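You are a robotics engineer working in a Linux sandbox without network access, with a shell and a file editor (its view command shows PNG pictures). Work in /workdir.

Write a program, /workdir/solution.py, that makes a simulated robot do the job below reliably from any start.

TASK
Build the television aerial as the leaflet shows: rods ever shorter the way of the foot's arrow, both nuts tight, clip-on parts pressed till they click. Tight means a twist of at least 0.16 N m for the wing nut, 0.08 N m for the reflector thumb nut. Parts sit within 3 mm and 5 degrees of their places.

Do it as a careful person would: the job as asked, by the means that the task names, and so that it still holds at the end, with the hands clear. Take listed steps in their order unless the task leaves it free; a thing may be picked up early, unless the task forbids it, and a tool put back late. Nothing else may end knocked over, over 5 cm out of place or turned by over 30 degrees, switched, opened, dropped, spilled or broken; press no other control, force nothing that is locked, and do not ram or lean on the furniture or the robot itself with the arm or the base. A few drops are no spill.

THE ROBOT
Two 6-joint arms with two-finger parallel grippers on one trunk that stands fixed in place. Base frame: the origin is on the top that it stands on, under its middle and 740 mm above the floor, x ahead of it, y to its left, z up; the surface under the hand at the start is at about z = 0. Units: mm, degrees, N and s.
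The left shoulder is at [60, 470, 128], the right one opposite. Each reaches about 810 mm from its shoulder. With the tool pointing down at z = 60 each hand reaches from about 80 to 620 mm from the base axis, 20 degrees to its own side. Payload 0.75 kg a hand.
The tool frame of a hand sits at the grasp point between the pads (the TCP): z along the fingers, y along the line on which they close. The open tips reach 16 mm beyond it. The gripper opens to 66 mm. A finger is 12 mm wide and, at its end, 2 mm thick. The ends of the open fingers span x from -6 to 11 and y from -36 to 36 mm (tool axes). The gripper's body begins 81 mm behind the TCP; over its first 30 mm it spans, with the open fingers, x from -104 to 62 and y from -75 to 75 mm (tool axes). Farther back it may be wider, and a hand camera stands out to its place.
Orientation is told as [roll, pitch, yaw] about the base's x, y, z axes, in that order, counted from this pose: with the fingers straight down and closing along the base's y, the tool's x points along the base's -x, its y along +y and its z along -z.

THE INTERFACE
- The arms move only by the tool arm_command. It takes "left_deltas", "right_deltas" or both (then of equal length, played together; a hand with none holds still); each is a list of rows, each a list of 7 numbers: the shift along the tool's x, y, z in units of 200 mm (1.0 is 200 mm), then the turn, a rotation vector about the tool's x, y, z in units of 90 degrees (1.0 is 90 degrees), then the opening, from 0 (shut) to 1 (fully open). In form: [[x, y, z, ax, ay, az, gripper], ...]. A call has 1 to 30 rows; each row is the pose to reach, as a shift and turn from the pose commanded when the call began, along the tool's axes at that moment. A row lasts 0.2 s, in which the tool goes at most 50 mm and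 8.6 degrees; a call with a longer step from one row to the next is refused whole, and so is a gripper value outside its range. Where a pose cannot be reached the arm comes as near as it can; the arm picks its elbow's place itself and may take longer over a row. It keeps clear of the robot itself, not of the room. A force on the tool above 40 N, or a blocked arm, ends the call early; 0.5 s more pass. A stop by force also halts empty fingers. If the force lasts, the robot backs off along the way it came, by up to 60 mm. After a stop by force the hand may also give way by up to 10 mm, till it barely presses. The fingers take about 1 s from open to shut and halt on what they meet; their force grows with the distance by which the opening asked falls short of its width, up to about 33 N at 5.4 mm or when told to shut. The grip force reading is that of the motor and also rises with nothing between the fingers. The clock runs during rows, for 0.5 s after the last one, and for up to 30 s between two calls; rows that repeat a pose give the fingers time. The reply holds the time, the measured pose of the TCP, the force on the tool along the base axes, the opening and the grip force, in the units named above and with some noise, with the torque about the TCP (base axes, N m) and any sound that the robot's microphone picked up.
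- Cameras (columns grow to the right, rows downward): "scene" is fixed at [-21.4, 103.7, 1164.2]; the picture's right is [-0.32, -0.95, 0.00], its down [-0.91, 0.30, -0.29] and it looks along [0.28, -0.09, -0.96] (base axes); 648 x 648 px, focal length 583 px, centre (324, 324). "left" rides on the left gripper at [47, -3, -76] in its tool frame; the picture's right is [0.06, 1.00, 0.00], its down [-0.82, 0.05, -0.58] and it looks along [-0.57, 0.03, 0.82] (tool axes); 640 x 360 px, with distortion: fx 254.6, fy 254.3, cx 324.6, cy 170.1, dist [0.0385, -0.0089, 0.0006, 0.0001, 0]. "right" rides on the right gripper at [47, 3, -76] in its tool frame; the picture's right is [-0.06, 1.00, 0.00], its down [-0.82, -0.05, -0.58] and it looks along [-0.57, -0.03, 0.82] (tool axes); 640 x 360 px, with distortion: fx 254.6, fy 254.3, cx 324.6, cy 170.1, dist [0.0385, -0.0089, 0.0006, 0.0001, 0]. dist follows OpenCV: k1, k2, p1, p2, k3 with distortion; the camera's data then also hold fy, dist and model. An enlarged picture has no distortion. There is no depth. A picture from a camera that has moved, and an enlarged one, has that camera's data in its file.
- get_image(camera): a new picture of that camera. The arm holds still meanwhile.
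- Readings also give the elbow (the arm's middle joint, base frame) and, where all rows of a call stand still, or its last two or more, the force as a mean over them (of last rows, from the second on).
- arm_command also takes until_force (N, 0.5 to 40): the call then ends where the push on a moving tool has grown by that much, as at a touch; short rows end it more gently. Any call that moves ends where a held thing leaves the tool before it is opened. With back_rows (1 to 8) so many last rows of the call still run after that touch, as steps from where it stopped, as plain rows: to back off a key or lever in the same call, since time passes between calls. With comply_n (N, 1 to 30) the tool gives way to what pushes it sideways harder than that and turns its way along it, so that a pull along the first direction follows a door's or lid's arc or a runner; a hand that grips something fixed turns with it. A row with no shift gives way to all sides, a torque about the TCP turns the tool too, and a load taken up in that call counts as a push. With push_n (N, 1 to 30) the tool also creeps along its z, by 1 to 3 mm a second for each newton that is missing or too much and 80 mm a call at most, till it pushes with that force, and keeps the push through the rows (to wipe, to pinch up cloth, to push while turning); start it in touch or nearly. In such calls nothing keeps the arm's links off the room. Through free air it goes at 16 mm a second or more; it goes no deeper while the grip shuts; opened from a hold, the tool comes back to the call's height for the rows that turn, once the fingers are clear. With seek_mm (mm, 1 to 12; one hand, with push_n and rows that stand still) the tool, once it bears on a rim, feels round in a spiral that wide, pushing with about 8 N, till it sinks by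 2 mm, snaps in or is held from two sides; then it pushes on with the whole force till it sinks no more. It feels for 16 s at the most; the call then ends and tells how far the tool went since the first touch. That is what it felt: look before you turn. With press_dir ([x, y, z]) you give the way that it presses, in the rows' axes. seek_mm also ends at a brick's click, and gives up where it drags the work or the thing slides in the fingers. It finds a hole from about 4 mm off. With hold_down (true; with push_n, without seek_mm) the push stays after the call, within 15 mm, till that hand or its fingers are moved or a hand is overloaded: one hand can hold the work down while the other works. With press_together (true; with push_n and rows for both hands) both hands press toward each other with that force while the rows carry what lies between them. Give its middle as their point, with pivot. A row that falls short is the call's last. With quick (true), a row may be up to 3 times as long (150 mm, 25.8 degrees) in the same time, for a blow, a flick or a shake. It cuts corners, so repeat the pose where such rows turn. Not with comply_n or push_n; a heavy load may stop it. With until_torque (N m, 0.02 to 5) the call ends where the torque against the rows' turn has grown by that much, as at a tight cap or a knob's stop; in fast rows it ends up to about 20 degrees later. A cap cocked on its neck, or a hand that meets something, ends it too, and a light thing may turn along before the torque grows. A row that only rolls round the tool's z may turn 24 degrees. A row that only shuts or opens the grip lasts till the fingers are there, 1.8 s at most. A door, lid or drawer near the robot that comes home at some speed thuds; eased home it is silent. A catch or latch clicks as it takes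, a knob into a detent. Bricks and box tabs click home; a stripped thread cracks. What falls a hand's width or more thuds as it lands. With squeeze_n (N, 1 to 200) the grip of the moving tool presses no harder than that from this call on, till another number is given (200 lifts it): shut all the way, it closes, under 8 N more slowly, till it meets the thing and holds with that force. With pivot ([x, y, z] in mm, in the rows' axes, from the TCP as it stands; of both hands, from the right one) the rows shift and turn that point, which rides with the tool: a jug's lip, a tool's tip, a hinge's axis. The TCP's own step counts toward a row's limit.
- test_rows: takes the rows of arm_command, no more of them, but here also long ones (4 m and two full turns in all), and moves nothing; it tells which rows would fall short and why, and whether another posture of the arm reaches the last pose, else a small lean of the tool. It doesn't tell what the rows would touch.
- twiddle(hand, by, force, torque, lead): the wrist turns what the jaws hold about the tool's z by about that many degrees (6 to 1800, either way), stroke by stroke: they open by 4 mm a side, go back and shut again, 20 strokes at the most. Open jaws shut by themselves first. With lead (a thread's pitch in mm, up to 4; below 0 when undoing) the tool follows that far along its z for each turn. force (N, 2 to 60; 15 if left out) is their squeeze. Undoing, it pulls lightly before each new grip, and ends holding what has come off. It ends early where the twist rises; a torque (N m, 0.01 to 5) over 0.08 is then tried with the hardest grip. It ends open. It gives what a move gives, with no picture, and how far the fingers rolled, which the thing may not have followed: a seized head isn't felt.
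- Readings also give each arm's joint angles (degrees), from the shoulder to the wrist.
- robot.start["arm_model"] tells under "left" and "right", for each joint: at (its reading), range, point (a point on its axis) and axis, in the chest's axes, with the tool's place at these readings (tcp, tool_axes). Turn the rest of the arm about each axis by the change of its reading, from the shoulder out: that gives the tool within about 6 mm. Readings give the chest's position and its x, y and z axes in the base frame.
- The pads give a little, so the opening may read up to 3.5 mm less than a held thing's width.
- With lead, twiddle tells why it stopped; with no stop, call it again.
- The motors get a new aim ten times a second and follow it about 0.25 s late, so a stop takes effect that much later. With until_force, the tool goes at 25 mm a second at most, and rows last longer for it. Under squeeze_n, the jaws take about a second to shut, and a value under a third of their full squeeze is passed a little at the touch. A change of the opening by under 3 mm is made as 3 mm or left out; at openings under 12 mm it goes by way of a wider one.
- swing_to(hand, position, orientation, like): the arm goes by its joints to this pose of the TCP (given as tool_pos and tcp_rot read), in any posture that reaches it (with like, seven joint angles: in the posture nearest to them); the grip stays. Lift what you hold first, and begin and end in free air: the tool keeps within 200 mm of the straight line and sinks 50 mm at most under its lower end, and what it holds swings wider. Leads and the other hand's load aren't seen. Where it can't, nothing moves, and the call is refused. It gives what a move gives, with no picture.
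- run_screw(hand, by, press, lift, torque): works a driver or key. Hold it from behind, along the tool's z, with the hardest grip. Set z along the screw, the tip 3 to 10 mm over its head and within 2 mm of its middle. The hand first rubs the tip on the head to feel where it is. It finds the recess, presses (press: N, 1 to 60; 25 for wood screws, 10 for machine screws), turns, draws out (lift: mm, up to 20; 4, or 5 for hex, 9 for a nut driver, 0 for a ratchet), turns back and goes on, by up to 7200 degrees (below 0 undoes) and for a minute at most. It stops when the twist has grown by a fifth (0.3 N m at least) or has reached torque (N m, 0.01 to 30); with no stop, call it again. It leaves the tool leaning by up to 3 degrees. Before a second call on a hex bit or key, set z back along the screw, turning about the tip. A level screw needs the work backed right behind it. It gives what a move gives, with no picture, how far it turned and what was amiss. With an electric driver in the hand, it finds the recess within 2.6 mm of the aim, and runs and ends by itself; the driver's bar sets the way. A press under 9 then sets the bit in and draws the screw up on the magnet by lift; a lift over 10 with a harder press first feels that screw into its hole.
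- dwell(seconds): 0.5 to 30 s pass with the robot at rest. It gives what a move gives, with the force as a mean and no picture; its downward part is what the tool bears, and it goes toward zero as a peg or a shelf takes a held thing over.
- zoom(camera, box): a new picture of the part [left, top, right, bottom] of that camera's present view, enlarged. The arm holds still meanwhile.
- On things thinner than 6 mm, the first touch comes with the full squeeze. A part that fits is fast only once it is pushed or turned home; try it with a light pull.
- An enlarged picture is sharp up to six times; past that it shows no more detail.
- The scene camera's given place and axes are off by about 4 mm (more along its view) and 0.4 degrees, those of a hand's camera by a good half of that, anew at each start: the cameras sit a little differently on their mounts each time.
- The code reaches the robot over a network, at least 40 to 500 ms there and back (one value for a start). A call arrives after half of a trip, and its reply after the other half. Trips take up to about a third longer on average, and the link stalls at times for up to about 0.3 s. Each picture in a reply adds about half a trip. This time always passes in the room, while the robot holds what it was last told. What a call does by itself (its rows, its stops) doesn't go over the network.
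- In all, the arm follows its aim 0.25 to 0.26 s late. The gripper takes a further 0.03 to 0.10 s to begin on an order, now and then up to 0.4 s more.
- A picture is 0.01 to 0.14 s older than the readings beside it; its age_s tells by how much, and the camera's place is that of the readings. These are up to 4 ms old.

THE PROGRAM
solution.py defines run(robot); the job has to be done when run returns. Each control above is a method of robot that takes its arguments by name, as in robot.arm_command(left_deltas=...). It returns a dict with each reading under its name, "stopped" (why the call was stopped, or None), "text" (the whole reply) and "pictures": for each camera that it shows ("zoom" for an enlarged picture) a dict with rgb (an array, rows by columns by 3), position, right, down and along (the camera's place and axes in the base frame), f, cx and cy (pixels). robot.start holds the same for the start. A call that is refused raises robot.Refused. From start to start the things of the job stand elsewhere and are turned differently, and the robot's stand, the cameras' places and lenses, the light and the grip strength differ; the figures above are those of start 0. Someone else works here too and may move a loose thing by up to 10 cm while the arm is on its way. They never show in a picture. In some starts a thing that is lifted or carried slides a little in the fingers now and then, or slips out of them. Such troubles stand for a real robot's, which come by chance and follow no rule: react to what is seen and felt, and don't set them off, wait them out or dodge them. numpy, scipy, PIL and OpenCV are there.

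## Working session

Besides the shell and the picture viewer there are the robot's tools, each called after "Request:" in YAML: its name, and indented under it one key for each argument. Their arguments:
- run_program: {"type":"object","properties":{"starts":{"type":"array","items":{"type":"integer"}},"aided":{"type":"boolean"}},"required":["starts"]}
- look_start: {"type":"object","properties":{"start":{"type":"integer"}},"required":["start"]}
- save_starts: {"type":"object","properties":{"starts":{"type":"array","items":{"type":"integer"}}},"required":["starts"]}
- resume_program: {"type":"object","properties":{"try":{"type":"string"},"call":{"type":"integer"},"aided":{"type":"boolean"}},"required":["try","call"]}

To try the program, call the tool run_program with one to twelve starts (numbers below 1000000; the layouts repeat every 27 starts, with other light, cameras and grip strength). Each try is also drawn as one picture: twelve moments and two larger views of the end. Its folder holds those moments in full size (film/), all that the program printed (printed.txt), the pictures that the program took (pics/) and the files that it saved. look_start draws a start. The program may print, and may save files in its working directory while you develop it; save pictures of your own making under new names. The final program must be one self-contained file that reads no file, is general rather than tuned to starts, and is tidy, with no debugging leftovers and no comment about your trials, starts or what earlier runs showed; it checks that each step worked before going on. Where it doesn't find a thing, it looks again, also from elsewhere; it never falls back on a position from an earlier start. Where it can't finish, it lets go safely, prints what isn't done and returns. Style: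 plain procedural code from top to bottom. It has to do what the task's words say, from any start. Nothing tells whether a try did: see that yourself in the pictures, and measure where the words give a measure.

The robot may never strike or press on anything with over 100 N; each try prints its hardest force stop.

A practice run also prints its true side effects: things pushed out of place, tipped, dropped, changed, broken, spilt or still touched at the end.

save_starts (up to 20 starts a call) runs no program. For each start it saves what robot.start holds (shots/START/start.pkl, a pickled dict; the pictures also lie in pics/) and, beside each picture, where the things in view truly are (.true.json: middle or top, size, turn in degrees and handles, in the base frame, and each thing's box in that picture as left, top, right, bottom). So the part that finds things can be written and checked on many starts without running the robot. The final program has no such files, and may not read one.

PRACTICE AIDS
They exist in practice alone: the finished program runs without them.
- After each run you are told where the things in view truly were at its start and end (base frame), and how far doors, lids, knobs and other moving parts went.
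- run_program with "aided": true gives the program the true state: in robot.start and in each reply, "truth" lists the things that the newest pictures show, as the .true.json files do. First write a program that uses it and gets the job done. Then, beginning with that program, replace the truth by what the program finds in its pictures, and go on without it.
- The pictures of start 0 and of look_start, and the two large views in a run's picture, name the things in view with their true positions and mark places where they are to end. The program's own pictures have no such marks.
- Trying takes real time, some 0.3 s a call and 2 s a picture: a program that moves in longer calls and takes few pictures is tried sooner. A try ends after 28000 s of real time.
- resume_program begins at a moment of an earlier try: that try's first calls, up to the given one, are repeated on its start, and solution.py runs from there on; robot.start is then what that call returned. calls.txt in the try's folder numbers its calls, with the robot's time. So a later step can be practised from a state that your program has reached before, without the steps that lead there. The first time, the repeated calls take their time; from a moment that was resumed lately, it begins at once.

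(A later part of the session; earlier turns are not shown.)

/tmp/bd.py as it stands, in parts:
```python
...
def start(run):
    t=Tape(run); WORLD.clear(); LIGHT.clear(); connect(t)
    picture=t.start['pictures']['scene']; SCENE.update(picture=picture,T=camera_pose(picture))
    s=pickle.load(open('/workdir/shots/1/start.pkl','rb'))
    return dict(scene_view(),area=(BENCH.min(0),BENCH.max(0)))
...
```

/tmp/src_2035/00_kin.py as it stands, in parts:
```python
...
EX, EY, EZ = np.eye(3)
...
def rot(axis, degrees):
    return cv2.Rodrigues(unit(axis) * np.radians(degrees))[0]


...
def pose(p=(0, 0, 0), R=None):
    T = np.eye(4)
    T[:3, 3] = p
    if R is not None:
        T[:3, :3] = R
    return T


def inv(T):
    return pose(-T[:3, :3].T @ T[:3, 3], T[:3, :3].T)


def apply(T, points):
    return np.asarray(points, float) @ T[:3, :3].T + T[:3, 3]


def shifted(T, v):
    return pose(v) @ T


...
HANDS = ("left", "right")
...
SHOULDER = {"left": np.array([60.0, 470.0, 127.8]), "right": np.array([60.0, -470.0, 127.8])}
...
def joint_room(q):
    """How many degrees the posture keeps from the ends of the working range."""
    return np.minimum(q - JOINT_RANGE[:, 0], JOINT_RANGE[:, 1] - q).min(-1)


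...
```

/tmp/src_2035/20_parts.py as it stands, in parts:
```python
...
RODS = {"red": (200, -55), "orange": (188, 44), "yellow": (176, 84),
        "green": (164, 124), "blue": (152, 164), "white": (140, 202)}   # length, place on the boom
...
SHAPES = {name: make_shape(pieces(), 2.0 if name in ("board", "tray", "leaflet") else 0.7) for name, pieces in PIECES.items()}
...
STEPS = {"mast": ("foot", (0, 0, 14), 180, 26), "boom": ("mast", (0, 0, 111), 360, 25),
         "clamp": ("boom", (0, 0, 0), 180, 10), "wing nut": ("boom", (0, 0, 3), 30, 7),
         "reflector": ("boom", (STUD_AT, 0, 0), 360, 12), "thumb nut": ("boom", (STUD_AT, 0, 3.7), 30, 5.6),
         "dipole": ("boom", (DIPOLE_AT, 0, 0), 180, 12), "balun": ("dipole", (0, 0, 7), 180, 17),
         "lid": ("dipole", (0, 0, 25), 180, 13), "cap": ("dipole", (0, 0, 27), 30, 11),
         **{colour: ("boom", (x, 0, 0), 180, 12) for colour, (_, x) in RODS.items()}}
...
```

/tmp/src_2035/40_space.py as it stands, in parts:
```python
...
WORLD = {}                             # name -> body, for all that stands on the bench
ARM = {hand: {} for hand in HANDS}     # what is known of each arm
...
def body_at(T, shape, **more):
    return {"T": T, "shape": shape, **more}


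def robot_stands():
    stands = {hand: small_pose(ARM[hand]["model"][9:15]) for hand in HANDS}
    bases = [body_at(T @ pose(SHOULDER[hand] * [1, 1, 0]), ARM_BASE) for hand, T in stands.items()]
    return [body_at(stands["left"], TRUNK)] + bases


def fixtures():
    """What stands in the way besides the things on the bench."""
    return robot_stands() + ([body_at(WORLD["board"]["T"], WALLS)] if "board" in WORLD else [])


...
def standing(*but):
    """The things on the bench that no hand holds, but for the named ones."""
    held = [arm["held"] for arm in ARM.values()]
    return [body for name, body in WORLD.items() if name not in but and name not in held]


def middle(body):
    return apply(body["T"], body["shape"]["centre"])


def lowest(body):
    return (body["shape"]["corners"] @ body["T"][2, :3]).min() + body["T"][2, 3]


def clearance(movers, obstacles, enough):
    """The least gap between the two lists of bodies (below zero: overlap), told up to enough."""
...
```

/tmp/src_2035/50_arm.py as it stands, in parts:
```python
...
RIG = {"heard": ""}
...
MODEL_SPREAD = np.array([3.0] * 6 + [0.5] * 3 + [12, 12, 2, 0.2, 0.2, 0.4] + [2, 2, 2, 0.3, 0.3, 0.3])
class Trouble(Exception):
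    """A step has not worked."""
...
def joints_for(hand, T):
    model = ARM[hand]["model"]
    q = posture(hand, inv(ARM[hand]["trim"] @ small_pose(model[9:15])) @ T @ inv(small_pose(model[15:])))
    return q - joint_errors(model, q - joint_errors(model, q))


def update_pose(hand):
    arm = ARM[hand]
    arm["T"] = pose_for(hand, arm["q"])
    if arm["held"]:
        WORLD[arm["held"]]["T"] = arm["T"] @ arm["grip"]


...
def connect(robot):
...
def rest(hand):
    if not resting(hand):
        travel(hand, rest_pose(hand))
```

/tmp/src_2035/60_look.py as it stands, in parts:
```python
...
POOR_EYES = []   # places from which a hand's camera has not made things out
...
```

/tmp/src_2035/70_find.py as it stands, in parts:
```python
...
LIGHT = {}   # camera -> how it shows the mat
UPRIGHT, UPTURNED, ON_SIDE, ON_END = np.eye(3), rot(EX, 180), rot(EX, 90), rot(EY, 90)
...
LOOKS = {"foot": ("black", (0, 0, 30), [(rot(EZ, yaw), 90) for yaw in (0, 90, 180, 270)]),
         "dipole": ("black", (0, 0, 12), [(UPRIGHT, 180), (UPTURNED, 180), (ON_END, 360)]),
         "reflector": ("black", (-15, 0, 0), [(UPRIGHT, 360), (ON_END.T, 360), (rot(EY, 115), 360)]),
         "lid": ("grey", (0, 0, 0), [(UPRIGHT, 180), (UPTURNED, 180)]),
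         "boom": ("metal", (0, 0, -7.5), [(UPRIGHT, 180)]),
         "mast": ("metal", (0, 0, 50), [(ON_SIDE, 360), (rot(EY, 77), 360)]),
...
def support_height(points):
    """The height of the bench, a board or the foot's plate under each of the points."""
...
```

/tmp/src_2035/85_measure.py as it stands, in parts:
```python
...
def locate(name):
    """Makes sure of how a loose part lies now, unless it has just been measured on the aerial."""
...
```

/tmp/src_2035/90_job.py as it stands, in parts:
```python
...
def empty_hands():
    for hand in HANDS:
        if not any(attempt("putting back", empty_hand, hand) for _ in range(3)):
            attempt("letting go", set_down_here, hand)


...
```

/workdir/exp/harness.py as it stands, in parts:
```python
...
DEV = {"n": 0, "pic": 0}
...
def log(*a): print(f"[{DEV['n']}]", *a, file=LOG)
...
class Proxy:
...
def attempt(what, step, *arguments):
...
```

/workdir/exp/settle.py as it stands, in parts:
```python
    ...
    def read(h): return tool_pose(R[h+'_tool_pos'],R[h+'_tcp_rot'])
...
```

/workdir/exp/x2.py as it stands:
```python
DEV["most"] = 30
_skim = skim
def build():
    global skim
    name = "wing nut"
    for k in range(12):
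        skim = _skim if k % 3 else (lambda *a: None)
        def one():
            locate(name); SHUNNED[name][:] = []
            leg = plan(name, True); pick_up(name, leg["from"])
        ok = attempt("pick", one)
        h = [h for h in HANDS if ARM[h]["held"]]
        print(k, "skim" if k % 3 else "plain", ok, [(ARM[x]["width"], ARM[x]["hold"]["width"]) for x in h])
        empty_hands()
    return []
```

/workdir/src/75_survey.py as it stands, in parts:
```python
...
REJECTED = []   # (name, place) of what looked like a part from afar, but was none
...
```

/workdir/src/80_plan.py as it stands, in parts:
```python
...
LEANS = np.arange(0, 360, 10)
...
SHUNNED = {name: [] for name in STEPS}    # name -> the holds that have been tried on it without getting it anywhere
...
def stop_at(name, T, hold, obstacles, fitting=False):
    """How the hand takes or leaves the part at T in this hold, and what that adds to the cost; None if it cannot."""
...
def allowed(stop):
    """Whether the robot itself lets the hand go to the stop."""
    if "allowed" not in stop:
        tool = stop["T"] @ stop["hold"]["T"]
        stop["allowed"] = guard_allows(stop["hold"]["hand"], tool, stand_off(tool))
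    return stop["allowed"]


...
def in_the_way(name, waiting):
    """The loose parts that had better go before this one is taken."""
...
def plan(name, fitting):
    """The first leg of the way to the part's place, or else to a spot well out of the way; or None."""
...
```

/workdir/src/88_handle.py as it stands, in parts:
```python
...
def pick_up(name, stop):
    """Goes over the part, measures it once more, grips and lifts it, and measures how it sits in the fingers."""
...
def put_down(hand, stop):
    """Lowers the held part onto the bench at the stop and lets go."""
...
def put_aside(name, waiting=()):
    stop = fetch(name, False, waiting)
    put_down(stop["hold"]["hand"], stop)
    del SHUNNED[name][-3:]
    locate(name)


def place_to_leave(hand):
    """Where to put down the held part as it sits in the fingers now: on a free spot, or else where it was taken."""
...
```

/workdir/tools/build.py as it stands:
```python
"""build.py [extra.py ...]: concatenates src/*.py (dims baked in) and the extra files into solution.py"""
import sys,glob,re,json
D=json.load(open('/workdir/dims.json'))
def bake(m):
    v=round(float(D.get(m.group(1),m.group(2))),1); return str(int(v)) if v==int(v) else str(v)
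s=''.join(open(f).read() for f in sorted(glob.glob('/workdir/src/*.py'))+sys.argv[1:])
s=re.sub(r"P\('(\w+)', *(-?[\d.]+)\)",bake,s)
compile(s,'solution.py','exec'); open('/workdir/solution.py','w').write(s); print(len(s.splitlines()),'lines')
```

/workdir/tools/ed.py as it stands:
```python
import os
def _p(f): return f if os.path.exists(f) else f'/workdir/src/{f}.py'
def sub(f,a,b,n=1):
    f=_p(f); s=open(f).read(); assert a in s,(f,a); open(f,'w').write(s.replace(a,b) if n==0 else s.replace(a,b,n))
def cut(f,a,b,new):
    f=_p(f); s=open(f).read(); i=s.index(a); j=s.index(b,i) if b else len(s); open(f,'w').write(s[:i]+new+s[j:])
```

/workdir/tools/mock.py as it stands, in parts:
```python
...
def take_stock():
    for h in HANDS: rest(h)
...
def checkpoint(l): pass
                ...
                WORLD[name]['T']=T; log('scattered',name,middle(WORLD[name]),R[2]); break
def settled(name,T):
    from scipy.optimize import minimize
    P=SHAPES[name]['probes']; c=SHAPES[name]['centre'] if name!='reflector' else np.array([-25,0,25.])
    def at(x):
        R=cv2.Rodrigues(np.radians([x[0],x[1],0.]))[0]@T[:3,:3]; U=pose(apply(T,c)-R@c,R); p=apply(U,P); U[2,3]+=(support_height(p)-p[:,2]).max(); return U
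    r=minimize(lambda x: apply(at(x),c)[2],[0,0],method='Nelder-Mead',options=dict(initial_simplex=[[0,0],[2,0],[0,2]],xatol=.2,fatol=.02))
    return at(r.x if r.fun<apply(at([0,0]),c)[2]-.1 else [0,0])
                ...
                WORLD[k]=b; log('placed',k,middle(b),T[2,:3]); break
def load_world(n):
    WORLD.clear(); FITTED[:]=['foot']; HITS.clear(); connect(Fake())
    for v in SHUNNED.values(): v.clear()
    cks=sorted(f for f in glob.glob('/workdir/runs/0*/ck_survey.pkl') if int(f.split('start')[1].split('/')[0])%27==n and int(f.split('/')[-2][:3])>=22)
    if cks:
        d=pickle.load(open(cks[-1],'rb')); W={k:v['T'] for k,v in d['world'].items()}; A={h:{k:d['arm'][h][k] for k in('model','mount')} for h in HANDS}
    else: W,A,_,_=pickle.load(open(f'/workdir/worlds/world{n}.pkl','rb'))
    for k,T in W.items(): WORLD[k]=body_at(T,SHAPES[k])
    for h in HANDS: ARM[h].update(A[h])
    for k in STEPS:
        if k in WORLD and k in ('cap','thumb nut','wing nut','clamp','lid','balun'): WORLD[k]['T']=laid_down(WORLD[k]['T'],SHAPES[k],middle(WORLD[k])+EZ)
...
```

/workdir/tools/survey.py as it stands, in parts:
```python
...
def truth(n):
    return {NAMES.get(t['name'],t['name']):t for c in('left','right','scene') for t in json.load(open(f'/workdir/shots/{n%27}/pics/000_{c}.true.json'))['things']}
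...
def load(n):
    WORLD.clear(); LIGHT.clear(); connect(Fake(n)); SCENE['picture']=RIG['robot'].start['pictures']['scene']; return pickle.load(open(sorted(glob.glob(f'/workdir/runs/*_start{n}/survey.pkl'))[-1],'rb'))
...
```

```bash
cd /workdir && cat /tmp/mock/out_0:128 /tmp/mock/out_7:129 /tmp/mock/out_0:130 /tmp/mock/out_5:131; cat > /tmp/dist.py <<'EOF'
import sys; sys.argv=['x']
exec(open('/workdir/tools/mock.py').read().split("if __name__")[0])
from collections import defaultdict
D=defaultdict(list); pool=defaultdict(list)
for n in range(27):
    load_world(n); B=inv(WORLD['board']['T'])
    for k in STEPS:
        if k in WORLD:
            b=WORLD[k]; m=middle(b); pool[k].append(B@b['T'])
            oth={o:clearance([b],[WORLD[o]],60) for o in WORLD if o not in(k,'board','tray')}; o=min(oth,key=oth.get)
            D[k].append((n,clearance([b],robot_stands()[1:],150),min(np.linalg.norm((m-SHOULDER[h])[:2]) for h in HANDS),clearance([b],robot_stands()[:1],150),oth[o],o))
for k,v in D.items():
    print(k,'base',sorted(round(a[1]) for a in v)[:5],'axis',sorted(round(a[2]) for a in v)[:5],'far',round(max(a[2] for a in v)),'trunk',round(min(a[3] for a in v)),'others',[(round(a[4]),a[5]) for a in sorted(v,key=lambda a:a[4])[:5]])
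pickle.dump(dict(pool),open('/workdir/exp/pool.pkl','wb'))
for k in RODS:
    print(k,' '.join(f"({apply(T,SHAPES[k]['centre'])[0]:.0f},{apply(T,SHAPES[k]['centre'])[1]:.0f}|{np.degrees(np.arccos(T[2,2])):.0f})" for T in pool[k] if T[2,2]<.95 or abs(T[1,3]-45)>8))
print((inv(WORLD['board']['T'])@WORLD['tray']['T'])[:3,3])
EOF
python /tmp/dist.py; ls runs/056_start78 | grep -v "^o0\|^o1\|^ck_"
```

```text
--- 0:128
--- 7:129
mast base [13, 23, 24, 28, 32] axis [160, 171, 173, 178, 181] far 364 trunk 90 others [(0, 'dipole'), (1, 'boom'), (4, 'boom'), (10, 'boom'), (10, 'dipole')]
boom base [4, 50, 65, 68, 78] axis [263, 298, 349, 378, 380] far 482 trunk 27 others [(1, 'mast'), (4, 'mast'), (10, 'mast'), (12, 'mast'), (20, 'mast')]
clamp base [9, 24, 32, 33, 42] axis [128, 146, 161, 165, 170] far 398 trunk 69 others [(15, 'boom'), (17, 'orange'), (17, 'yellow'), (18, 'red'), (21, 'thumb nut')]
wing nut base [18, 24, 29, 30, 31] axis [148, 149, 150, 152, 156] far 479 trunk 150 others [(12, 'red'), (14, 'green'), (16, 'red'), (19, 'yellow'), (20, 'green')]
reflector base [16, 30, 39, 59, 60] axis [253, 262, 265, 299, 301] far 415 trunk 150 others [(10, 'cap'), (20, 'dipole'), (20, 'dipole'), (21, 'balun'), (22, 'dipole')]
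thumb nut base [24, 26, 28, 29, 30] axis [137, 139, 140, 142, 144] far 459 trunk 150 others [(15, 'blue'), (17, 'wing nut'), (19, 'wing nut'), (21, 'clamp'), (23, 'green')]
dipole base [56, 64, 65, 73, 76] axis [275, 299, 302, 319, 319] far 458 trunk 150 others [(0, 'mast'), (11, 'mast'), (15, 'mast'), (16, 'cap'), (17, 'balun')]
balun base [143, 150, 150, 150, 150] axis [308, 360, 363, 367, 383] far 598 trunk 150 others [(11, 'lid'), (12, 'cap'), (12, 'cap'), (12, 'leaflet'), (13, 'lid')]
lid base [100, 123, 130, 130, 131] axis [258, 297, 304, 309, 311] far 480 trunk 150 others [(8, 'cap'), (11, 'balun'), (13, 'balun'), (13, 'balun'), (18, 'dipole')]
cap base [110, 150, 150, 150, 150] axis [269, 293, 345, 377, 379] far 551 trunk 150 others [(8, 'lid'), (12, 'balun'), (12, 'balun'), (14, 'balun'), (15, 'dipole')]
red base [55, 64, 84, 107, 113] axis [197, 216, 230, 299, 329] far 417 trunk 150 others [(2, 'yellow'), (6, 'orange'), (8, 'white'), (8, 'yellow'), (9, 'yellow')]
orange base [112, 114, 125, 127, 128] axis [331, 336, 354, 356, 357] far 474 trunk 150 others [(6, 'red'), (8, 'white'), (8, 'green'), (9, 'green'), (9, 'white')]
yellow base [64, 87, 113, 116, 118] axis [265, 271, 282, 301, 326] far 442 trunk 150 others [(2, 'red'), (8, 'red'), (8, 'red'), (9, 'red'), (9, 'red')]
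green base [36, 125, 128, 130, 134] axis [175, 333, 333, 335, 336] far 426 trunk 150 others [(7, 'red'), (8, 'orange'), (8, 'white'), (8, 'red'), (9, 'orange')]
blue base [49, 125, 126, 127, 128] axis [239, 326, 326, 326, 328] far 437 trunk 142 others [(7, 'red'), (9, 'red'), (9, 'yellow'), (9, 'red'), (9, 'yellow')]
white base [6, 84, 111, 140, 142] axis [198, 230, 302, 342, 343] far 462 trunk 150 others [(7, 'red'), (8, 'red'), (8, 'orange'), (9, 'green'), (9, 'orange')]
red (363,-116|91) (366,67|92) (393,-84|89) (357,16|88) (314,-149|90) (354,110|89)
orange (254,84|91) (236,11|89) (248,10|89) (224,1|88) (250,117|91)
yellow (458,152|116) (435,12|90) (466,89|178) (441,-69|91) (441,-17|88) (430,-7|90)
green (332,-279|89)
blue (286,-177|125) (370,133|91)
white (364,-87|93) (290,-92|90) (284,18|94) (286,70|89) (280,127|90) (274,-79|91)
[583.98   0.5   -0.44]
calls.txt
film
film.png
log.txt
pics
printed.txt
solution.py
tape.pklcat: '/tmp/mock/out_0:130': No such file or directory
cat: '/tmp/mock/out_5:131': No such file or directory
```

```bash
cd /workdir; ps aux | grep mock.py | grep -v grep | cut -c1-150; tail -4 /tmp/mock/log0:128.txt | cut -c1-200; tail -4 /tmp/mock/log7:129.txt | cut -c1-200; cat /tmp/bash_jobs.1000/222de2ca6262/rc; cat runs/056_start78/printed.txt
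```

```text
agent    18424  0.0  0.0   3660  2408 ?        S    21:49   0:00 xargs -P 2 -I{} sh -c python tools/mock.py {} > /tmp/mock/out_{} 2>&1
agent    18803  0.0  0.1   5260  4200 ?        S    22:12   0:00 sh -c python tools/mock.py 0:128 > /tmp/mock/out_0:128 2>&1
agent    18806  0.0  0.1   5260  4132 ?        S    22:13   0:00 sh -c python tools/mock.py 7:129 > /tmp/mock/out_7:129 2>&1
[745] > pick_up white right w21.9/34 at [ 477. -255.   15.] lean 30 up 0.0 out 40 q6
[756] > put_down right right w21.9/34 at [200.   0.  20.] lean 50 up 1.0 out 40 q31
[759] > let_go right 33.9
[761] > inspect white
[442] < inspect True
[442] > plan lid True
[442] < plan leg(left w49.1/61 at [ 200. -120.   15.] lean 10 up 1.0 out 40 q14 -> left w49.1/61 at [366.  47. 158.] lean 10 up 1.0 out 1 q37 last True)
[442] > pick_up lid left w49.1/61 at [ 200. -120.   15.] lean 10 up 1.0 out 40 q14
[79] mast: the fingers do not get to the mast
[1079] orange: the right arm was stopped: stopped in row 7 (right hand): the held thing left the tool; the commanded pose is now the measured one
The aerial is built.
calls 1558 cpu 380cat: /tmp/bash_jobs.1000/222de2ca6262/rc: No such file or directory
```

```bash
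cd /workdir && df -h /workdir /tmp | tail -2; du -sh runs; sed -n 75,347p src/70_find.py
```

```text
/dev/vda        252G   22G   60G  27% /
/dev/vda        252G   22G   60G  27% /
20G	runs
    green = tint[..., 0] + tint[..., 1]
    return LIGHT.get(name, np.median(tint[green <= np.percentile(green, 20)], 0))


def free_pixels(level, known):
    return level["clear"] & (cv2.dilate(paint(level, known, PLATES), np.ones((3, 3))) == 0)


def level_view(view, low, high, scale, known=()):
    """The view as from the same eye looking straight down, of the bench from low to high at scale pixels a mm."""
    eye, down = view["camera"]["T"][:3, 3], UPTURNED
    out = {"camera": {"T": pose(eye, down)}, "f": scale * (eye[2] - 12), "faint": view["faint"], "scale": scale,
           "centre": scale * np.array([eye[0] - low[0], high[1] - eye[1]]),
           "size": np.int32(scale * np.subtract(high, low)[:2])}
    lenses = [np.array([[v["f"], 0, v["centre"][0]], [0, v["f"], v["centre"][1]], [0, 0, 1]]) for v in (view, out)]
    warp, size = lenses[1] @ down.T @ view["camera"]["T"][:3, :3] @ np.linalg.inv(lenses[0]), out["size"].tolist()
    if "light" not in view:
        view["light"] = light_of(view)
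        view["clear"] = cv2.erode(np.uint8((paint(view, blind(view)) == 0) & view["image"].any(2)), np.ones((9, 9)))
    out["image"] = cv2.warpPerspective(view["image"], warp, size, borderMode=cv2.BORDER_REPLICATE)
    out["clear"] = cv2.warpPerspective(view["clear"], warp, size) > 0
    out["free"] = free_pixels(out, known)
    out["tint"] = tints(out["image"]) - view["light"] + MAT
    coarse = cv2.resize(np.uint8(np.clip(128 + 80 * out["tint"], 0, 255)), None, fx=0.33 / scale, fy=0.33 / scale)
    ground = (np.float32(cv2.resize(cv2.medianBlur(coarse, 27), size)) - 128) / 80
    out["odd"] = np.minimum(np.linalg.norm((out["tint"] - ground) * np.float32([5, 5, 3]), axis=2), 1)
    return out


def support_height(points):
    """The height of the bench, a board or the foot's plate under each of the points."""
    height = np.zeros(len(points))
    for name in ("board", "tray", "foot"):
        if name in WORLD:
            plate = WORLD[name]["shape"]["solids"][0]["corners"].max(0)
            inside = np.all(np.abs(apply(inv(WORLD[name]["T"]), points)[:, :2]) < plate[:2], 1)
            height[inside] = WORLD[name]["T"][2, 3] + plate[2]
    return height


def laid_down(T, shape, eye, reach=np.inf):
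    """The pose moved along the line of sight till the shape, or so much of it round its middle, rests on what is under it."""
    points = apply(T, shape["probes"][np.linalg.norm(shape["probes"] - shape["centre"], axis=1) < reach])
    ray = eye - apply(T, shape["centre"])
    ground = support_height(points)
    rise = np.max(ground - points[:, 2]) if np.mean(ground > ground.min()) > 0.25 else ground.min() - points[:, 2].min()
    return shifted(T, ray / ray[2] * rise)


def slide(level, shape, T, reach, near=None):
    """Slides the shape over the level view by up to reach mm; gives the best score and pose.

    With near (a pixel), only what lies round that counts."""
    body, reach = body_at(T, shape), int(reach * level["scale"])
    if ("maps", id(shape)) not in level:
        wanted = {solid["colour"] for solid in shape["solids"]}
        colours = [np.where(level["free"], likeness(level["tint"], c), np.float32(0.25)) if c in wanted else None
                   for c in COLOURS]
        level["maps", id(shape)] = np.where(level["free"], edge_maps(level, 1), np.float32(0.25)), colours
    edges, colours = level["maps", id(shape)]
    _, pixels, normals, _ = outline(level, body, most=150 if near is None else 500, border=-reach)
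    labels = paint(dict(level, f=level["f"] / 2, centre=level["centre"] / 2, size=level["size"] // 2), [body])
    inside = cv2.findNonZero(labels)
    inside = np.zeros((0, 2), int) if inside is None else inside.reshape(-1, 2)
    if near is not None:
        keep = np.flatnonzero(np.linalg.norm(pixels - near, axis=1) < 36 * level["scale"])
        pixels, normals = pixels[keep[::1 + len(keep) // 70]], normals[keep[::1 + len(keep) // 70]]
        inside = inside[np.linalg.norm(2 * inside - near, axis=1) < 36 * level["scale"]]
    if len(pixels) < 8 or not len(inside):
        return 0, T
    found = labels[inside[:, 1], inside[:, 0]]
    groups = [inside[found == label] for label in np.unique(found)]
    inside = np.vstack([g[np.linspace(0, len(g) - 1, 6 + 30 * len(g) // len(inside)).astype(int)] for g in groups])
    scores = (0.6 * slide_scores(edges, directions(normals), pixels, reach, level["size"])
              + 0.4 * slide_scores(colours, labels[inside[:, 1], inside[:, 0]] - 1, 2 * inside, reach, level["size"]))
    v, u = np.unravel_index(np.argmax(scores), scores.shape)
    mm = (level["camera"]["T"][2, 3] - middle(body)[2]) / level["f"]
    return scores[v, u], shifted(T, mm * np.array([u - reach, reach - v, 0]))


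def best_slide(level, shape, poses, reach):
    return max((slide(level, shape, T, reach) for T in poses), key=lambda result: result[0])


def turns_about(T, point, angles):
    return [pose(point, rot(EZ, angle)) @ pose(-point) @ T for angle in angles]


def whole_boom(level, T):
    """From a pose that lies somewhere along the boom, the one that has both ends right."""
    for _ in range(2):
        T = best_slide(level, SHAPES["boom"], [T @ pose(EX * x) for x in range(-200, 201, 20)], 11)[1]
        score, T = best_slide(level, SHAPES["boom"], turns_about(T, T[:3, 3], np.arange(-3, 4) * 0.4), 4)
    return score, T


def guesses(view, name, look, spot, known):
    """The likeliest poses, with scores, of the part whose marked point shows near this spot of the bench."""
    _, anchor, rests = look
    shape, eye, reach = SHAPES[name], view["camera"]["T"][:3, 3], 10
    large, half = shape["radius"] > 40, (2 if name == "boom" else 1.2) * shape["radius"] + reach + 35
    level = level_view(view, spot - half, spot + half, 1.0 if large else 1.5, known)
    near, found = project(level, apply(inv(level["camera"]["T"]), spot)) if large else None, []
    for rest, period in rests:
        starts = turns_about(pose(spot - rest @ anchor, rest), spot, range(0, period, 15))
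        tries = [slide(level, shape, laid_down(T, shape, eye), reach, near) for T in starts]
        scores = np.array([score for score, _ in tries])
        peaks = np.flatnonzero((scores >= np.roll(scores, 1)) & (scores >= np.roll(scores, -1)) & (scores > 0.36))
        for score, T in (tries[i] for i in peaks[np.argsort(-scores[peaks])][:2]):
            for step in (4, 1.3) if large else (5,):
                score, T = best_slide(level, shape, turns_about(T, apply(T, anchor), np.arange(-2, 3) * step), 5)
            found.append((score, T))
    if name == "boom" and found:
        return [whole_boom(level, max(found, key=lambda f: f[0])[1])]
    if look is LOOKS["mast"]:
        return [best_slide(level, shape, [T @ pose(EZ * z) for z in (-30, -15, 0, 15, 30)], 8)
                for _, found_at in found for T in (found_at, found_at @ pose(EZ * 100, UPTURNED))]
    return found


def seeds(level, name, colour, count):
    """The spots of the bench that stand out most in this colour and the size of the part, and by how much."""
    scale = level["scale"]
    size = np.linalg.norm(np.ptp(np.vstack([s["corners"] for s in SHAPES[name]["solids"] if s["colour"] == colour]), axis=0))
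    like = cv2.GaussianBlur(likeness(level["tint"], colour) * level["odd"] * level["free"], (0, 0), 2 * scale)
    _, patches, boxes, centres = cv2.connectedComponentsWithStats(np.uint8(like > 0.25))
    fitting = np.exp(-0.4 * np.abs(np.log(np.hypot(boxes[:, 2], boxes[:, 3]) / (scale * size)))) * (np.arange(len(boxes)) > 0)
    strength = cv2.GaussianBlur(like, (0, 0), 4.5 * scale) * np.float32(fitting)[patches]
    rows, columns = np.nonzero(patches)
    off_centre = np.hypot(*((columns, rows) - centres[patches[rows, columns]].T))
    strength[rows, columns] *= 1 - 0.3 * np.tanh(off_centre / (scale * size))
    strength[paint(level, [WORLD[n] for n in ("tray", "foot") if n in WORLD and n != name]) > 0] *= 0.4
    out = []
    while len(out) < count and strength.max() > 0.05:
        v, u = np.unravel_index(np.argmax(strength), strength.shape)
        x, y = level["camera"]["T"][:2, 3] + ((u, v) - level["centre"]) * [1, -1] / scale
        out.append((strength[v, u], np.array([x, y, 12])))
        strength[patches == patches[v, u]] *= 0.6
        cv2.circle(strength, (int(u), int(v)), int(22 * scale), 0, -1)
    return out


def rest_tie(body):
    """A loose part lies on what is under it, about as flat as it does now; at a board's edge that is less sure."""
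    up, points = np.abs(body["T"][2, :3]), apply(body["T"], body["shape"]["probes"])
    edge = np.ptp(support_height(points + 4 * np.sign(points - middle(body)))) > 1
    return tie(None, body, 6 - (2 if edge else 5) * up ** 8, 12 if edge else 4 + 6 * up)


def best_views(views, body, known):
    """The views, one a camera and three at most, that show the body best."""
    if len(views) == 1:
        return views
    worth, chosen = [], {}
    for view in views:
        local = apply(inv(view["camera"]["T"]), middle(body))
        off = np.abs(project(view, local) - view["size"] / 2) - view["size"] / 2
        near = local[2] > 20 and off.max() * local[2] < body["shape"]["radius"] * view["f"]
        points = apply(body["T"], body["shape"]["probes"][::1 + len(body["shape"]["probes"]) // 40])
        pixels = project(view, apply(inv(view["camera"]["T"]), points))
        inside = points[np.all((pixels > 0) & (pixels < view["size"]), 1) & near]
        shown = in_sight(view["camera"]["T"][:3, 3], inside, [*known, *blind(view)]).sum() if len(inside) else 0
        worth.append(shown / len(points) * min(view["f"] / np.linalg.norm(local), 3))
    for i in np.argsort(worth)[::-1]:
        if worth[i] > 0.5 * max(worth):
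            chosen.setdefault(id(views[i]["camera"]), views[i])
    return list(chosen.values())[:3]


def best_twin(views, body, known):
    """The boom either way round, on any face and slid along itself: the pose whose ends, pegs and stud the views bear out."""
    shape, slides, options = body["shape"], np.arange(-30, 30.1, 0.5), []
    for yaw, roll in itertools.product((0, 180), (0, 90, 180, 270)):
        T, evidence = body["T"] @ pose(-7.5 * EZ, rot(EZ, yaw) @ rot(EX, roll)) @ pose(7.5 * EZ), np.zeros(len(slides))
        for view in views:
            index, _, normals, _ = outline(view, body_at(T, shape), known, 4000, border=-40)
            across = np.abs(shape["along"][index, 0]) < 0.7
            points = shape["points"][index[across]] + slides[:, None, None] * EX
            pixels = project(view, apply(inv(view["camera"]["T"]) @ T, points))
            sides = [np.clip(np.round(pixels + s * normals[across]), 0, view["size"] - 1).astype(int) for s in (-1.5, 1.5)]
            a, b = (view["image"][side[..., 1], side[..., 0]] for side in sides)
            contrast = np.linalg.norm(a - b, axis=2) / (1.5 * (a + b).mean(2) + 90)
            strength = contrast ** 2 / (contrast ** 2 + (2 * view["faint"]) ** 2)
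            evidence += (strength * np.all((pixels > 2) & (pixels < view["size"] - 3), 2)).sum(1)
        options.append((evidence.max() - np.median(evidence), T @ pose(slides[np.argmax(evidence)] * EX)))
    return max(options, key=lambda option: option[0])[1]


def look_of(name, T):
    return STANDING_MAST if name == "mast" and T[2, 2] > 0.7 else LOOKS[name]


def colour_score(view, name, body, known):
    """How well the colours in and round the body's outline agree with it, and which share of it is in sight."""
    low = middle(body) - 1.3 * body["shape"]["radius"] - 35
    level = level_view(view, low, 2 * middle(body) - low, 1.0 if body["shape"]["radius"] > 40 else 1.5, known)
    own = look_of(name, body["T"])[0]
    labels = paint(level, [body], {LOOKS[name][0]} - {own})
    likes = {colour: likeness(level["tint"][where], colour) for colour, label in LABELS.items()
             if (where := (labels == label) & level["free"]).any()}
    if own not in likes:
        return 0.0, 0.0
    ring = (cv2.dilate(labels, np.ones((11, 11))) > 0) & (cv2.dilate(labels, np.ones((5, 5))) == 0) & level["free"]
    spill = np.sum(likeness(level["tint"][ring], own) * level["odd"][ring]) / (1 + ring.sum())
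    return (likes[own].mean() + np.concatenate([*likes.values()]).mean()) / 2 - spill, level["free"][labels > 0].mean()


def wrong_end(view, body):
    """Whether the end of the cap that faces the camera is the other one, as told by the dark of its bore."""
    T = inv(view["camera"]["T"]) @ body["T"]
    facing = unit(T[:3, 3]) @ T[:3, 2]
    rings = [apply(T, circle((0, 0, 0 if facing > 0 else 17), EZ, diameter, 12)) for diameter in (5, 13)]
    pixels = [np.clip(project(view, ring), 0, view["size"] - 1).astype(int) for ring in rings]
    inner, outer = (view["image"][at[:, 1], at[:, 0]].mean() for at in pixels)
    return abs(facing) > 0.5 and (inner < 0.85 * outer) != (facing > 0)


def judge(views, name, T, known):
    """The part fitted to the views from this pose on, with how well its edges and colours agree with them."""
    body, eye = body_at(T, SHAPES[name], edges=0.0, colour=0.0, shown=0.0, seen=0, support=0.0), views[0]["camera"]["T"][:3, 3]
    body["T"] = laid_down(T, body["shape"], eye)
    views = best_views(views, body, known)
    if not views:
        return body
    fit(views, [body], [body], [rest_tie(body)], known, search=5 * (len(views) > 1), rounds=(9, 6))
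    if name == "boom":
        body["T"] = best_twin(views, body, known)
    _, matches = fit(views, [body], [body], [rest_tie(body)], known, rounds=(4, 3), most=1500)
    if len(views) == 1:
        body["T"] = laid_down(body["T"], body["shape"], eye)
    if body["seen"] > 25:
        colours, shares = np.array([colour_score(view, name, body, known) for view in views]).T
        body.update(edges=min(np.concatenate([m["weight"] for m in matches]).mean(), body["support"] + 0.05), shown=shares.max(),
                    colour=np.average(colours, weights=shares + 1e-6))
        body["edges"] -= 0.15 * (name == "cap" and wrong_end(views[0], body))
    return body


def recognise(views, name, look, spots, known, also=()):
    """The best fit of the part near any of the spots, each of which goes with a view; or None."""
    found = sorted((g for view, spot in spots for g in guesses(view, name, look, spot, known)), key=lambda g: -g[0])
    poses = [*also] + [T for score, T in found[:6] if score > max(0.4, found[0][0] - 0.15)]
    bodies = [judge(views, name, T, known) for T in poses]
    if name == "reflector" and bodies:   # its post and bars look the same with the channel on the other side
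        bodies.append(judge(views, name, max(bodies, key=lambda body: body["edges"])["T"] @ pose(-68 * EX, rot(EZ, 180)), known))
    for body in bodies:
        rivals = max(b["seen"] for b in bodies if np.linalg.norm(middle(b) - middle(body)) < 20 + 0.5 * b["shape"]["radius"])
        body["score"] = body["edges"] + 0.5 * body["colour"]
        body["rank"] = body["score"] + 0.2 * body["shown"] - 0.6 * (body["edges"] - 0.3) * (1 - body["seen"] / max(rivals, 1))
    return max(bodies, key=lambda body: body["rank"], default=None)


def find_fixtures(view):
    """Finds the kit's board, the tray of leads and the leaflet, and corrects the fixed camera's pose by the board."""
    level = level_view(view, (-150, -1150), (850, 900), 0.4)
    T = best_slide(level, SHAPES["board"], [pose((340, 0, 0), rot(EZ, yaw)) for yaw in range(-100, -79, 2)], 330)[1]
    given, results = SCENE["T"], []
    for along in range(-168, 169, 8):   # its long edges do not tell where its ends are
        SCENE["T"], board = given, body_at(T @ pose(along * EX), SHAPES["board"])
        fit([view], [board], [board, SCENE], [tie(None, SCENE, 5, 0.5), tie(None, board, (9, 9, 0.01), (0.01, 0.01, 2))],
            rounds=(14, 8, 4, 3), most=600)
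        results.append((board["support"] - 0.03 * np.tanh(abs(along) / 8), board, SCENE["T"]))
    _, board, SCENE["T"] = max(results, key=lambda result: result[0])
    WORLD["board"] = board
    if board["matched"] < 0.4:
        raise Trouble("the kit's board is not in sight")
    del view["light"]
    whole = dict(make_view(SCENE["picture"], SCENE), blind=RIG["arms at start"])
    level = level_view(whole, (-150, -1150), (1250, 900), 0.4)
    for name, places in (("tray", [(584, 0, 0)]), ("leaflet", [(x, 185, 0) for x in range(-160, 161, 40)])):
        T = best_slide(level, SHAPES[name], [board["T"] @ pose(place) for place in places], 30)[1]
        body = WORLD[name] = body_at(T, SHAPES[name])
        fit([view, whole], [body], [body], [tie(None, body, (20, 20, 0.01), (0.01, 0.01, 3))], search=15)
```

```bash
cd /workdir && cat > exp/gen.py <<'EOF'


# ================= random layouts like the given ones (development only)
POOL = pickle.load(open('/workdir/exp/pool.pkl', 'rb'))
def settled(name, T):
    from scipy.optimize import minimize
    P = SHAPES[name]['probes']; c = SHAPES[name]['centre'] if name != 'reflector' else np.array([-25, 0, 25.])
    def at(x):
        R = cv2.Rodrigues(np.radians([x[0], x[1], 0.]))[0] @ T[:3, :3]; U = pose(apply(T, c) - R @ c, R); p = apply(U, P); U[2, 3] += (support_height(p) - p[:, 2]).max(); return U
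    r = minimize(lambda x: apply(at(x), c)[2], [0, 0], method='Nelder-Mead', options=dict(initial_simplex=[[0, 0], [2, 0], [0, 2]], xatol=.2, fatol=.02))
    return at(r.x if r.fun < apply(at([0, 0]), c)[2] - .1 else [0, 0])
def rough_pose(name, dice, R=None, spread=35):
    B, c = WORLD['board']['T'], SHAPES[name]['centre']
    pool = POOL[name] if name not in RODS else [T for k in RODS for T in POOL[k] if T[2, 2] < .95] + POOL[name][:4]
    T = B @ pool[dice.integers(len(pool))]; m = apply(T, c) + np.r_[dice.normal(size=2) * spread, 0]
    long = name in ('boom', 'reflector', 'dipole')
    R0 = T[:3, :3] if R is None else R
    if R is None: R0 = min((rot(EZ, a) @ r for r in [r for r, _ in LOOKS[name][2]] + [UPRIGHT, ON_SIDE, ON_SIDE.T, ON_END, ON_END.T] for a in range(0, 360, 10)), key=lambda r: -np.trace(r.T @ R0))
    R1 = rot(EZ, dice.normal() * 20 + 180 * dice.integers(2) if long and R is None else dice.uniform(0, 360)) @ R0
    U = pose(m - R1 @ c, R1); p = apply(U, SHAPES[name]['probes']); U[2, 3] += (support_height(p) - p[:, 2]).max()
    return U
def acceptable(name, T):
    b = body_at(T, SHAPES[name]); m = middle(b); small = SHAPES[name]['radius'] < 50
    return (20 < m[0] < 545 and min(np.linalg.norm((m - SHOULDER[h])[:2]) for h in HANDS) > (138 if small else 160)
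            and clearance([b], robot_stands(), 18) >= (18 if small else 8) and clearance([b], standing(name, 'board', 'tray'), 10) >= (3 if name == 'mast' else 9)
            and clearance([body_at(shifted(T, EZ), SHAPES[name])], [WORLD['board']], 1) > 0
            and not (np.abs(apply(inv(WORLD['tray']['T']), apply(T, SHAPES[name]['probes']))[:, :2]) < (70, 170)).all(1).any())
EOF
cat > exp/scramble.py <<'EOF'


# ================= scrambling rounds (development only)
TRUE_NAMES = {"aerial boom": "boom", "boom clamp": "clamp", "reflector grid": "reflector", "balun board": "balun", "aerial mast": "mast", "wing nut": "wing nut",
              "reflector thumb nut": "thumb nut", "dipole loop": "dipole", "grey dipole lid": "lid", "red dust cap": "cap", **{f"{c} aerial rod": c for c in RODS}}
def check_truth(label):
    for h in HANDS: rest(h)
    r = RIG["robot"].get_image(camera="scene"); truth = r.get("truth", []); truth = truth.get("things", truth) if isinstance(truth, dict) else truth
    seen = {TRUE_NAMES[t["name"]]: t for t in truth if t["name"] in TRUE_NAMES and "centre" in t}
    off = np.median([middle(WORLD[k]) - t["centre"] for k, t in seen.items() if k in WORLD], 0)
    log("TRUTH", label, {k: (t["centre"], t["yaw"], t["tilt"]) for k, t in seen.items()})
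    for k in STEPS:
        if k not in WORLD: log("WRONG", label, k, "missing", seen.get(k, {}).get("centre"))
        elif k in seen:
            d, tilt = middle(WORLD[k]) - off - seen[k]["centre"], np.degrees(np.arccos(WORLD[k]["T"][2, 2]))
            if np.linalg.norm(d) > 8 or abs(tilt - seen[k]["tilt"]) > 25: log("WRONG", label, k, "off", d, "tilt", round(tilt), seen[k]["tilt"], seen[k]["centre"], round(WORLD[k].get("score", 0), 2))
def drop_stop(hand, dice):
    arm, name = ARM[hand], ARM[hand]["held"]
    hold, obstacles = dict(arm["hold"], T=inv(arm["grip"])), standing() + fixtures()
    wild = dice.random() < DEV.get("wild", 0.12) and name not in ("reflector", "boom")
    for i in range(900):
        rests = LOOKS[name][2]
        T = rough_pose(name, dice, arm["taken"]["T"][:3, :3] if i > 600 else rests[dice.integers(len(rests))][0] if wild else None, 35 if i < 300 else 80)
        tip = rot(np.r_[dice.normal(size=2), 0], dice.uniform(0, 30)) if SHAPES[name]["radius"] < 50 and i % 2 else np.eye(3)
        tool = pose(T[:3, 3], tip) @ pose(-T[:3, 3]) @ T @ hold["T"]
        if tool[2, 2] > -0.2 or abs(tool[2, 1]) > .5 or joint_room(joints_for(hand, tool)) < 3 or not acceptable(name, T): continue
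        T = settled(name, T)
        if not acceptable(name, T): continue
        m = apply(T, SHAPES[name]["centre"]); U = pose(m, tip) @ pose(-m) @ T; p = apply(U, SHAPES[name]["probes"]); U[2, 3] += (support_height(p) - p[:, 2]).max()
        for rise in (2, 6, 11):
            stop = stop_at(name, shifted(U, rise * EZ), hold, obstacles)
            if stop and allowed(stop): return stop, T
    return place_to_leave(hand), None
def toss(name, tries):
    if tries: take_stock()
    for _ in range(6):
        locate(name)
        blocking = in_the_way(name, ())
        if not blocking: break
        put_aside(blocking[0], (name,))
    leg = plan(name, True)
    if leg is None: raise Trouble(f"there is no way to take the {name}")
    SHUNNED[name] += [leg["index"] - leg["index"] % len(LEANS) + (leg["index"] + k) % len(LEANS) for k in (-1, 0, 1)]
    pick_up(name, leg["from"]); SHUNNED[name].clear()
    hand = leg["from"]["hold"]["hand"]; stop, T = drop_stop(hand, DEV["dice"])
    put_down(hand, stop)
    if T is not None: WORLD[name]["T"] = T
    log("TOSSED", name, middle(WORLD[name]), WORLD[name]["T"][2, :3])
    if T is None or DEV["dice"].random() < .5: locate(name)
def run(robot):
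    robot = Proxy(robot); connect(robot); DEV["most"] = 99
    dice = DEV["dice"] = np.random.default_rng(int(abs(np.sum(robot.start["pictures"]["scene"]["position"]) * 1000)) + DEV.get("seed", 0))
    mounts = {h: ARM[h]["mount"] for h in HANDS}
    for lap in range(DEV.get("laps", 4)):
        log("LAP", lap)
        for h in HANDS:
            if lap: attempt("rest", rest, h)
            ARM[h].update(model=np.zeros(len(MODEL_SPREAD)), samples=[], trim=np.eye(4), mount=mounts[h]); update_pose(h)
        REJECTED.clear(); POOR_EYES.clear(); LIGHT.clear()
        if not any(attempt("survey", prepare) for _ in range(2)): break
        checkpoint(f"lap{lap}"); check_truth(f"lap{lap}")
        for name in STEPS:
            on_rest = name in WORLD and name in (*RODS, "dipole", "reflector") and WORLD[name]["T"][2, 2] > .95 and (lowest(WORLD[name]) > 6)
            if on_rest and dice.random() < (.72 if name != "reflector" else .5) or name == "boom" and dice.random() < .4: continue
            for tries in range(3):
                if attempt(name, toss, name, tries): break
                empty_hands()
            else: log("STUCK", lap, name); print("STUCK", lap, name)
    log("cpu", round(time.process_time())); print("calls", DEV["n"], "cpu", round(time.process_time()))
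EOF
python - <<'EOF'
import sys; sys.path.insert(0,'/workdir/tools')
from ed import *
cut('/workdir/tools/mock.py','def settled(name,T):','def load_world(n):','''exec(open('/workdir/exp/gen.py').read())
def synth(n,seed):
    dice=np.random.default_rng(seed); B=WORLD['board']['T']
    for k in STEPS: WORLD.pop(k,None)
    order=['boom','reflector','dipole',*RODS,'mast','lid','balun','cap','clamp','wing nut','thumb nut']
    stay=[k for k in order[:9] if dice.random()<{'boom':.4,'reflector':.5,'dipole':.85}.get(k,.72)]
    for k in stay:
        c=np.median([T[:3,3] for T in POOL[k]],0); WORLD[k]=body_at(B@min(POOL[k],key=lambda T:np.linalg.norm(T[:3,3]-c)),SHAPES[k])
    for k in order:
        for i in range(3000*(k not in stay)):
            T=rough_pose(k,dice,None,35+i/10)
            if acceptable(k,T) and acceptable(k,T:=settled(k,T)):
                WORLD[k]=body_at(T,SHAPES[k]); log('placed',k,middle(WORLD[k]),T[2,:3]); break
''')
EOF
cat /tmp/mk1.txt | tail -12; echo 'DEV["laps"] = 3' > exp/x2.py; python tools/build.py exp/harness.py exp/gen.py exp/scramble.py exp/x2.py; python -c "
import pickle; d=pickle.load(open('/workdir/shots/3/start.pkl','rb')); print(d['pictures']['scene'].keys())"
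```

```text
3026 lines
dict_keys(['position', 'right', 'down', 'along', 'f', 'cx', 'cy', 'age_s', 'rgb'])
```

Request:
run_program:
  starts: [301,302]
  aided: true

```text
start 301: the program ran to its end; ended at 2431 s after 1104 calls; force stops 0; side effects: none; picture: runs/057_start301/film.png
truly, at the start (base frame, mm): aerial boom middle [180.0, -2.0, 20.0], turned 119.0 degrees; boom clamp middle [123.0, -227.0, 6.0], turned -91.0 degrees; reflector grid middle [473.0, 415.0, 58.0], turned 90.0 degrees; balun board middle [520.0, 350.0, 21.0], turned -138.0 degrees; aerial mast middle [142.0, 318.0, 15.0], turned -62.0 degrees; wing nut middle [183.0, -364.0, 15.0], turned -170.0 degrees; red aerial rod middle [385.0, -330.0, 21.0], turned -90.0 degrees; orange aerial rod middle [385.0, -225.0, 21.0], turned -90.0 degrees; yellow aerial rod middle [385.0, -400.0, 21.0], turned -90.0 degrees; green aerial rod middle [385.0, -295.0, 21.0], turned -90.0 degrees; blue aerial rod middle [385.0, -365.0, 21.0], turned -90.0 degrees; white aerial rod middle [252.0, -334.0, 15.0], turned 177.0 degrees; reflector thumb nut middle [174.0, -299.0, 15.0], turned 167.0 degrees; dipole loop middle [360.0, 350.0, 26.0], turned -90.0 degrees; grey dipole lid middle [391.0, 285.0, 13.0], turned 3.0 degrees; red dust cap middle [481.0, 298.0, 17.0], turned -57.0 degrees
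truly, at the end (base frame, mm): aerial boom middle [187.0, 70.0, 20.0], turned 109.0 degrees; boom clamp middle [26.0, -231.0, 6.0], turned -137.0 degrees; reflector grid middle [478.0, 539.0, 25.0], turned -21.0 degrees; balun board middle [415.0, 226.0, 24.0], turned -102.0 degrees; aerial mast middle [180.0, 316.0, 18.0], turned -42.0 degrees; wing nut middle [250.0, -368.0, 15.0], turned 154.0 degrees; red aerial rod middle [406.0, -443.0, 7.0], turned -98.0 degrees; orange aerial rod middle [385.0, -225.0, 21.0], turned -90.0 degrees; yellow aerial rod middle [453.0, -415.0, 21.0], turned -102.0 degrees; green aerial rod middle [301.0, -265.0, 21.0], turned -78.0 degrees; blue aerial rod middle [386.0, -365.0, 21.0], turned -89.0 degrees; white aerial rod middle [236.0, -249.0, 15.0], turned -76.0 degrees; reflector thumb nut middle [237.0, -428.0, 8.0], turned -86.0 degrees; dipole loop middle [360.0, 350.0, 26.0], turned -90.0 degrees; grey dipole lid middle [285.0, 269.0, 13.0], turned -31.0 degrees; yellow cloth middle [323.0, 635.0, 18.0], its own corners [[227.0, 704.0, 1.0], [262.0, 602.0, 1.0], [388.0, 549.0, 1.0], [341.0, 734.0, 37.0]], 22% lying open
[608] cap: there is no way to take the cap
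[625] cap: there is no way to take the cap
[641] cap: there is no way to take the cap
STUCK 1 cap
calls 1104 cpu 407

start 302: the program ran to its end; ended at 4511 s after 1996 calls; force stops 0; side effects: none; picture: runs/057_start302/film.png
truly, at the start (base frame, mm): aerial boom middle [205.0, -80.0, 20.0], turned -90.0 degrees; boom clamp middle [81.0, -340.0, 6.0], turned 118.0 degrees; reflector grid middle [360.0, 325.0, 58.0], turned -90.0 degrees; balun board middle [408.0, 170.0, 24.0], turned -133.0 degrees; aerial mast middle [194.0, 261.0, 19.0], turned -31.0 degrees; wing nut middle [237.0, -383.0, 15.0], turned -171.0 degrees; red aerial rod middle [385.0, -430.0, 21.0], turned -90.0 degrees; orange aerial rod middle [424.0, -325.0, 15.0], turned -6.0 degrees; yellow aerial rod middle [491.0, -527.0, 12.0], turned -87.0 degrees; green aerial rod middle [385.0, -395.0, 21.0], turned -90.0 degrees; blue aerial rod middle [385.0, -465.0, 21.0], turned -90.0 degrees; white aerial rod middle [385.0, -360.0, 21.0], turned -90.0 degrees; reflector thumb nut middle [177.0, -370.0, 15.0], turned -180.0 degrees; dipole loop middle [360.0, 250.0, 26.0], turned -90.0 degrees; grey dipole lid middle [315.0, 185.0, 13.0], turned -90.0 degrees; red dust cap middle [486.0, 181.0, 17.0], turned -77.0 degrees
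truly, at the end (base frame, mm): aerial boom middle [151.0, -88.0, 17.0], turned 96.0 degrees; boom clamp middle [223.0, -488.0, 14.0], turned 82.0 degrees; reflector grid middle [345.0, 377.0, 58.0], turned 100.0 degrees; balun board middle [504.0, 267.0, 24.0], turned -22.0 degrees; aerial mast middle [148.0, 173.0, 16.0], turned 131.0 degrees; wing nut middle [218.0, -429.0, 14.0], turned 96.0 degrees; red aerial rod middle [339.0, -500.0, 21.0], turned -130.0 degrees; orange aerial rod middle [450.0, -280.0, 21.0], turned 151.0 degrees; yellow aerial rod middle [313.0, -306.0, 15.0], turned 36.0 degrees; green aerial rod middle [416.0, -406.0, 21.0], turned 87.0 degrees; blue aerial rod middle [414.0, -530.0, 17.0], turned 34.0 degrees; white aerial rod middle [342.0, -357.0, 21.0], turned -109.0 degrees; reflector thumb nut middle [156.0, -320.0, 7.0], turned 70.0 degrees; dipole loop middle [339.0, 215.0, 26.0], turned 77.0 degrees; grey dipole lid middle [312.0, 165.0, 13.0], turned 71.0 degrees; red dust cap middle [476.0, 154.0, 17.0], turned -56.0 degrees
[264] dipole: the left arm has not arrived
[296] dipole: the left arm was stopped: stopped in row 8 (left hand): the held thing left the tool; the commanded pose is now the measured one
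[1129] reflector: the left arm was stopped: stopped in row 10 (left hand): the held thing left the tool; the commanded pose is now the measured one
[1557] mast: the fingers do not get to the mast
[1593] mast: the fingers do not get to the mast
calls 1996 cpu 684
```

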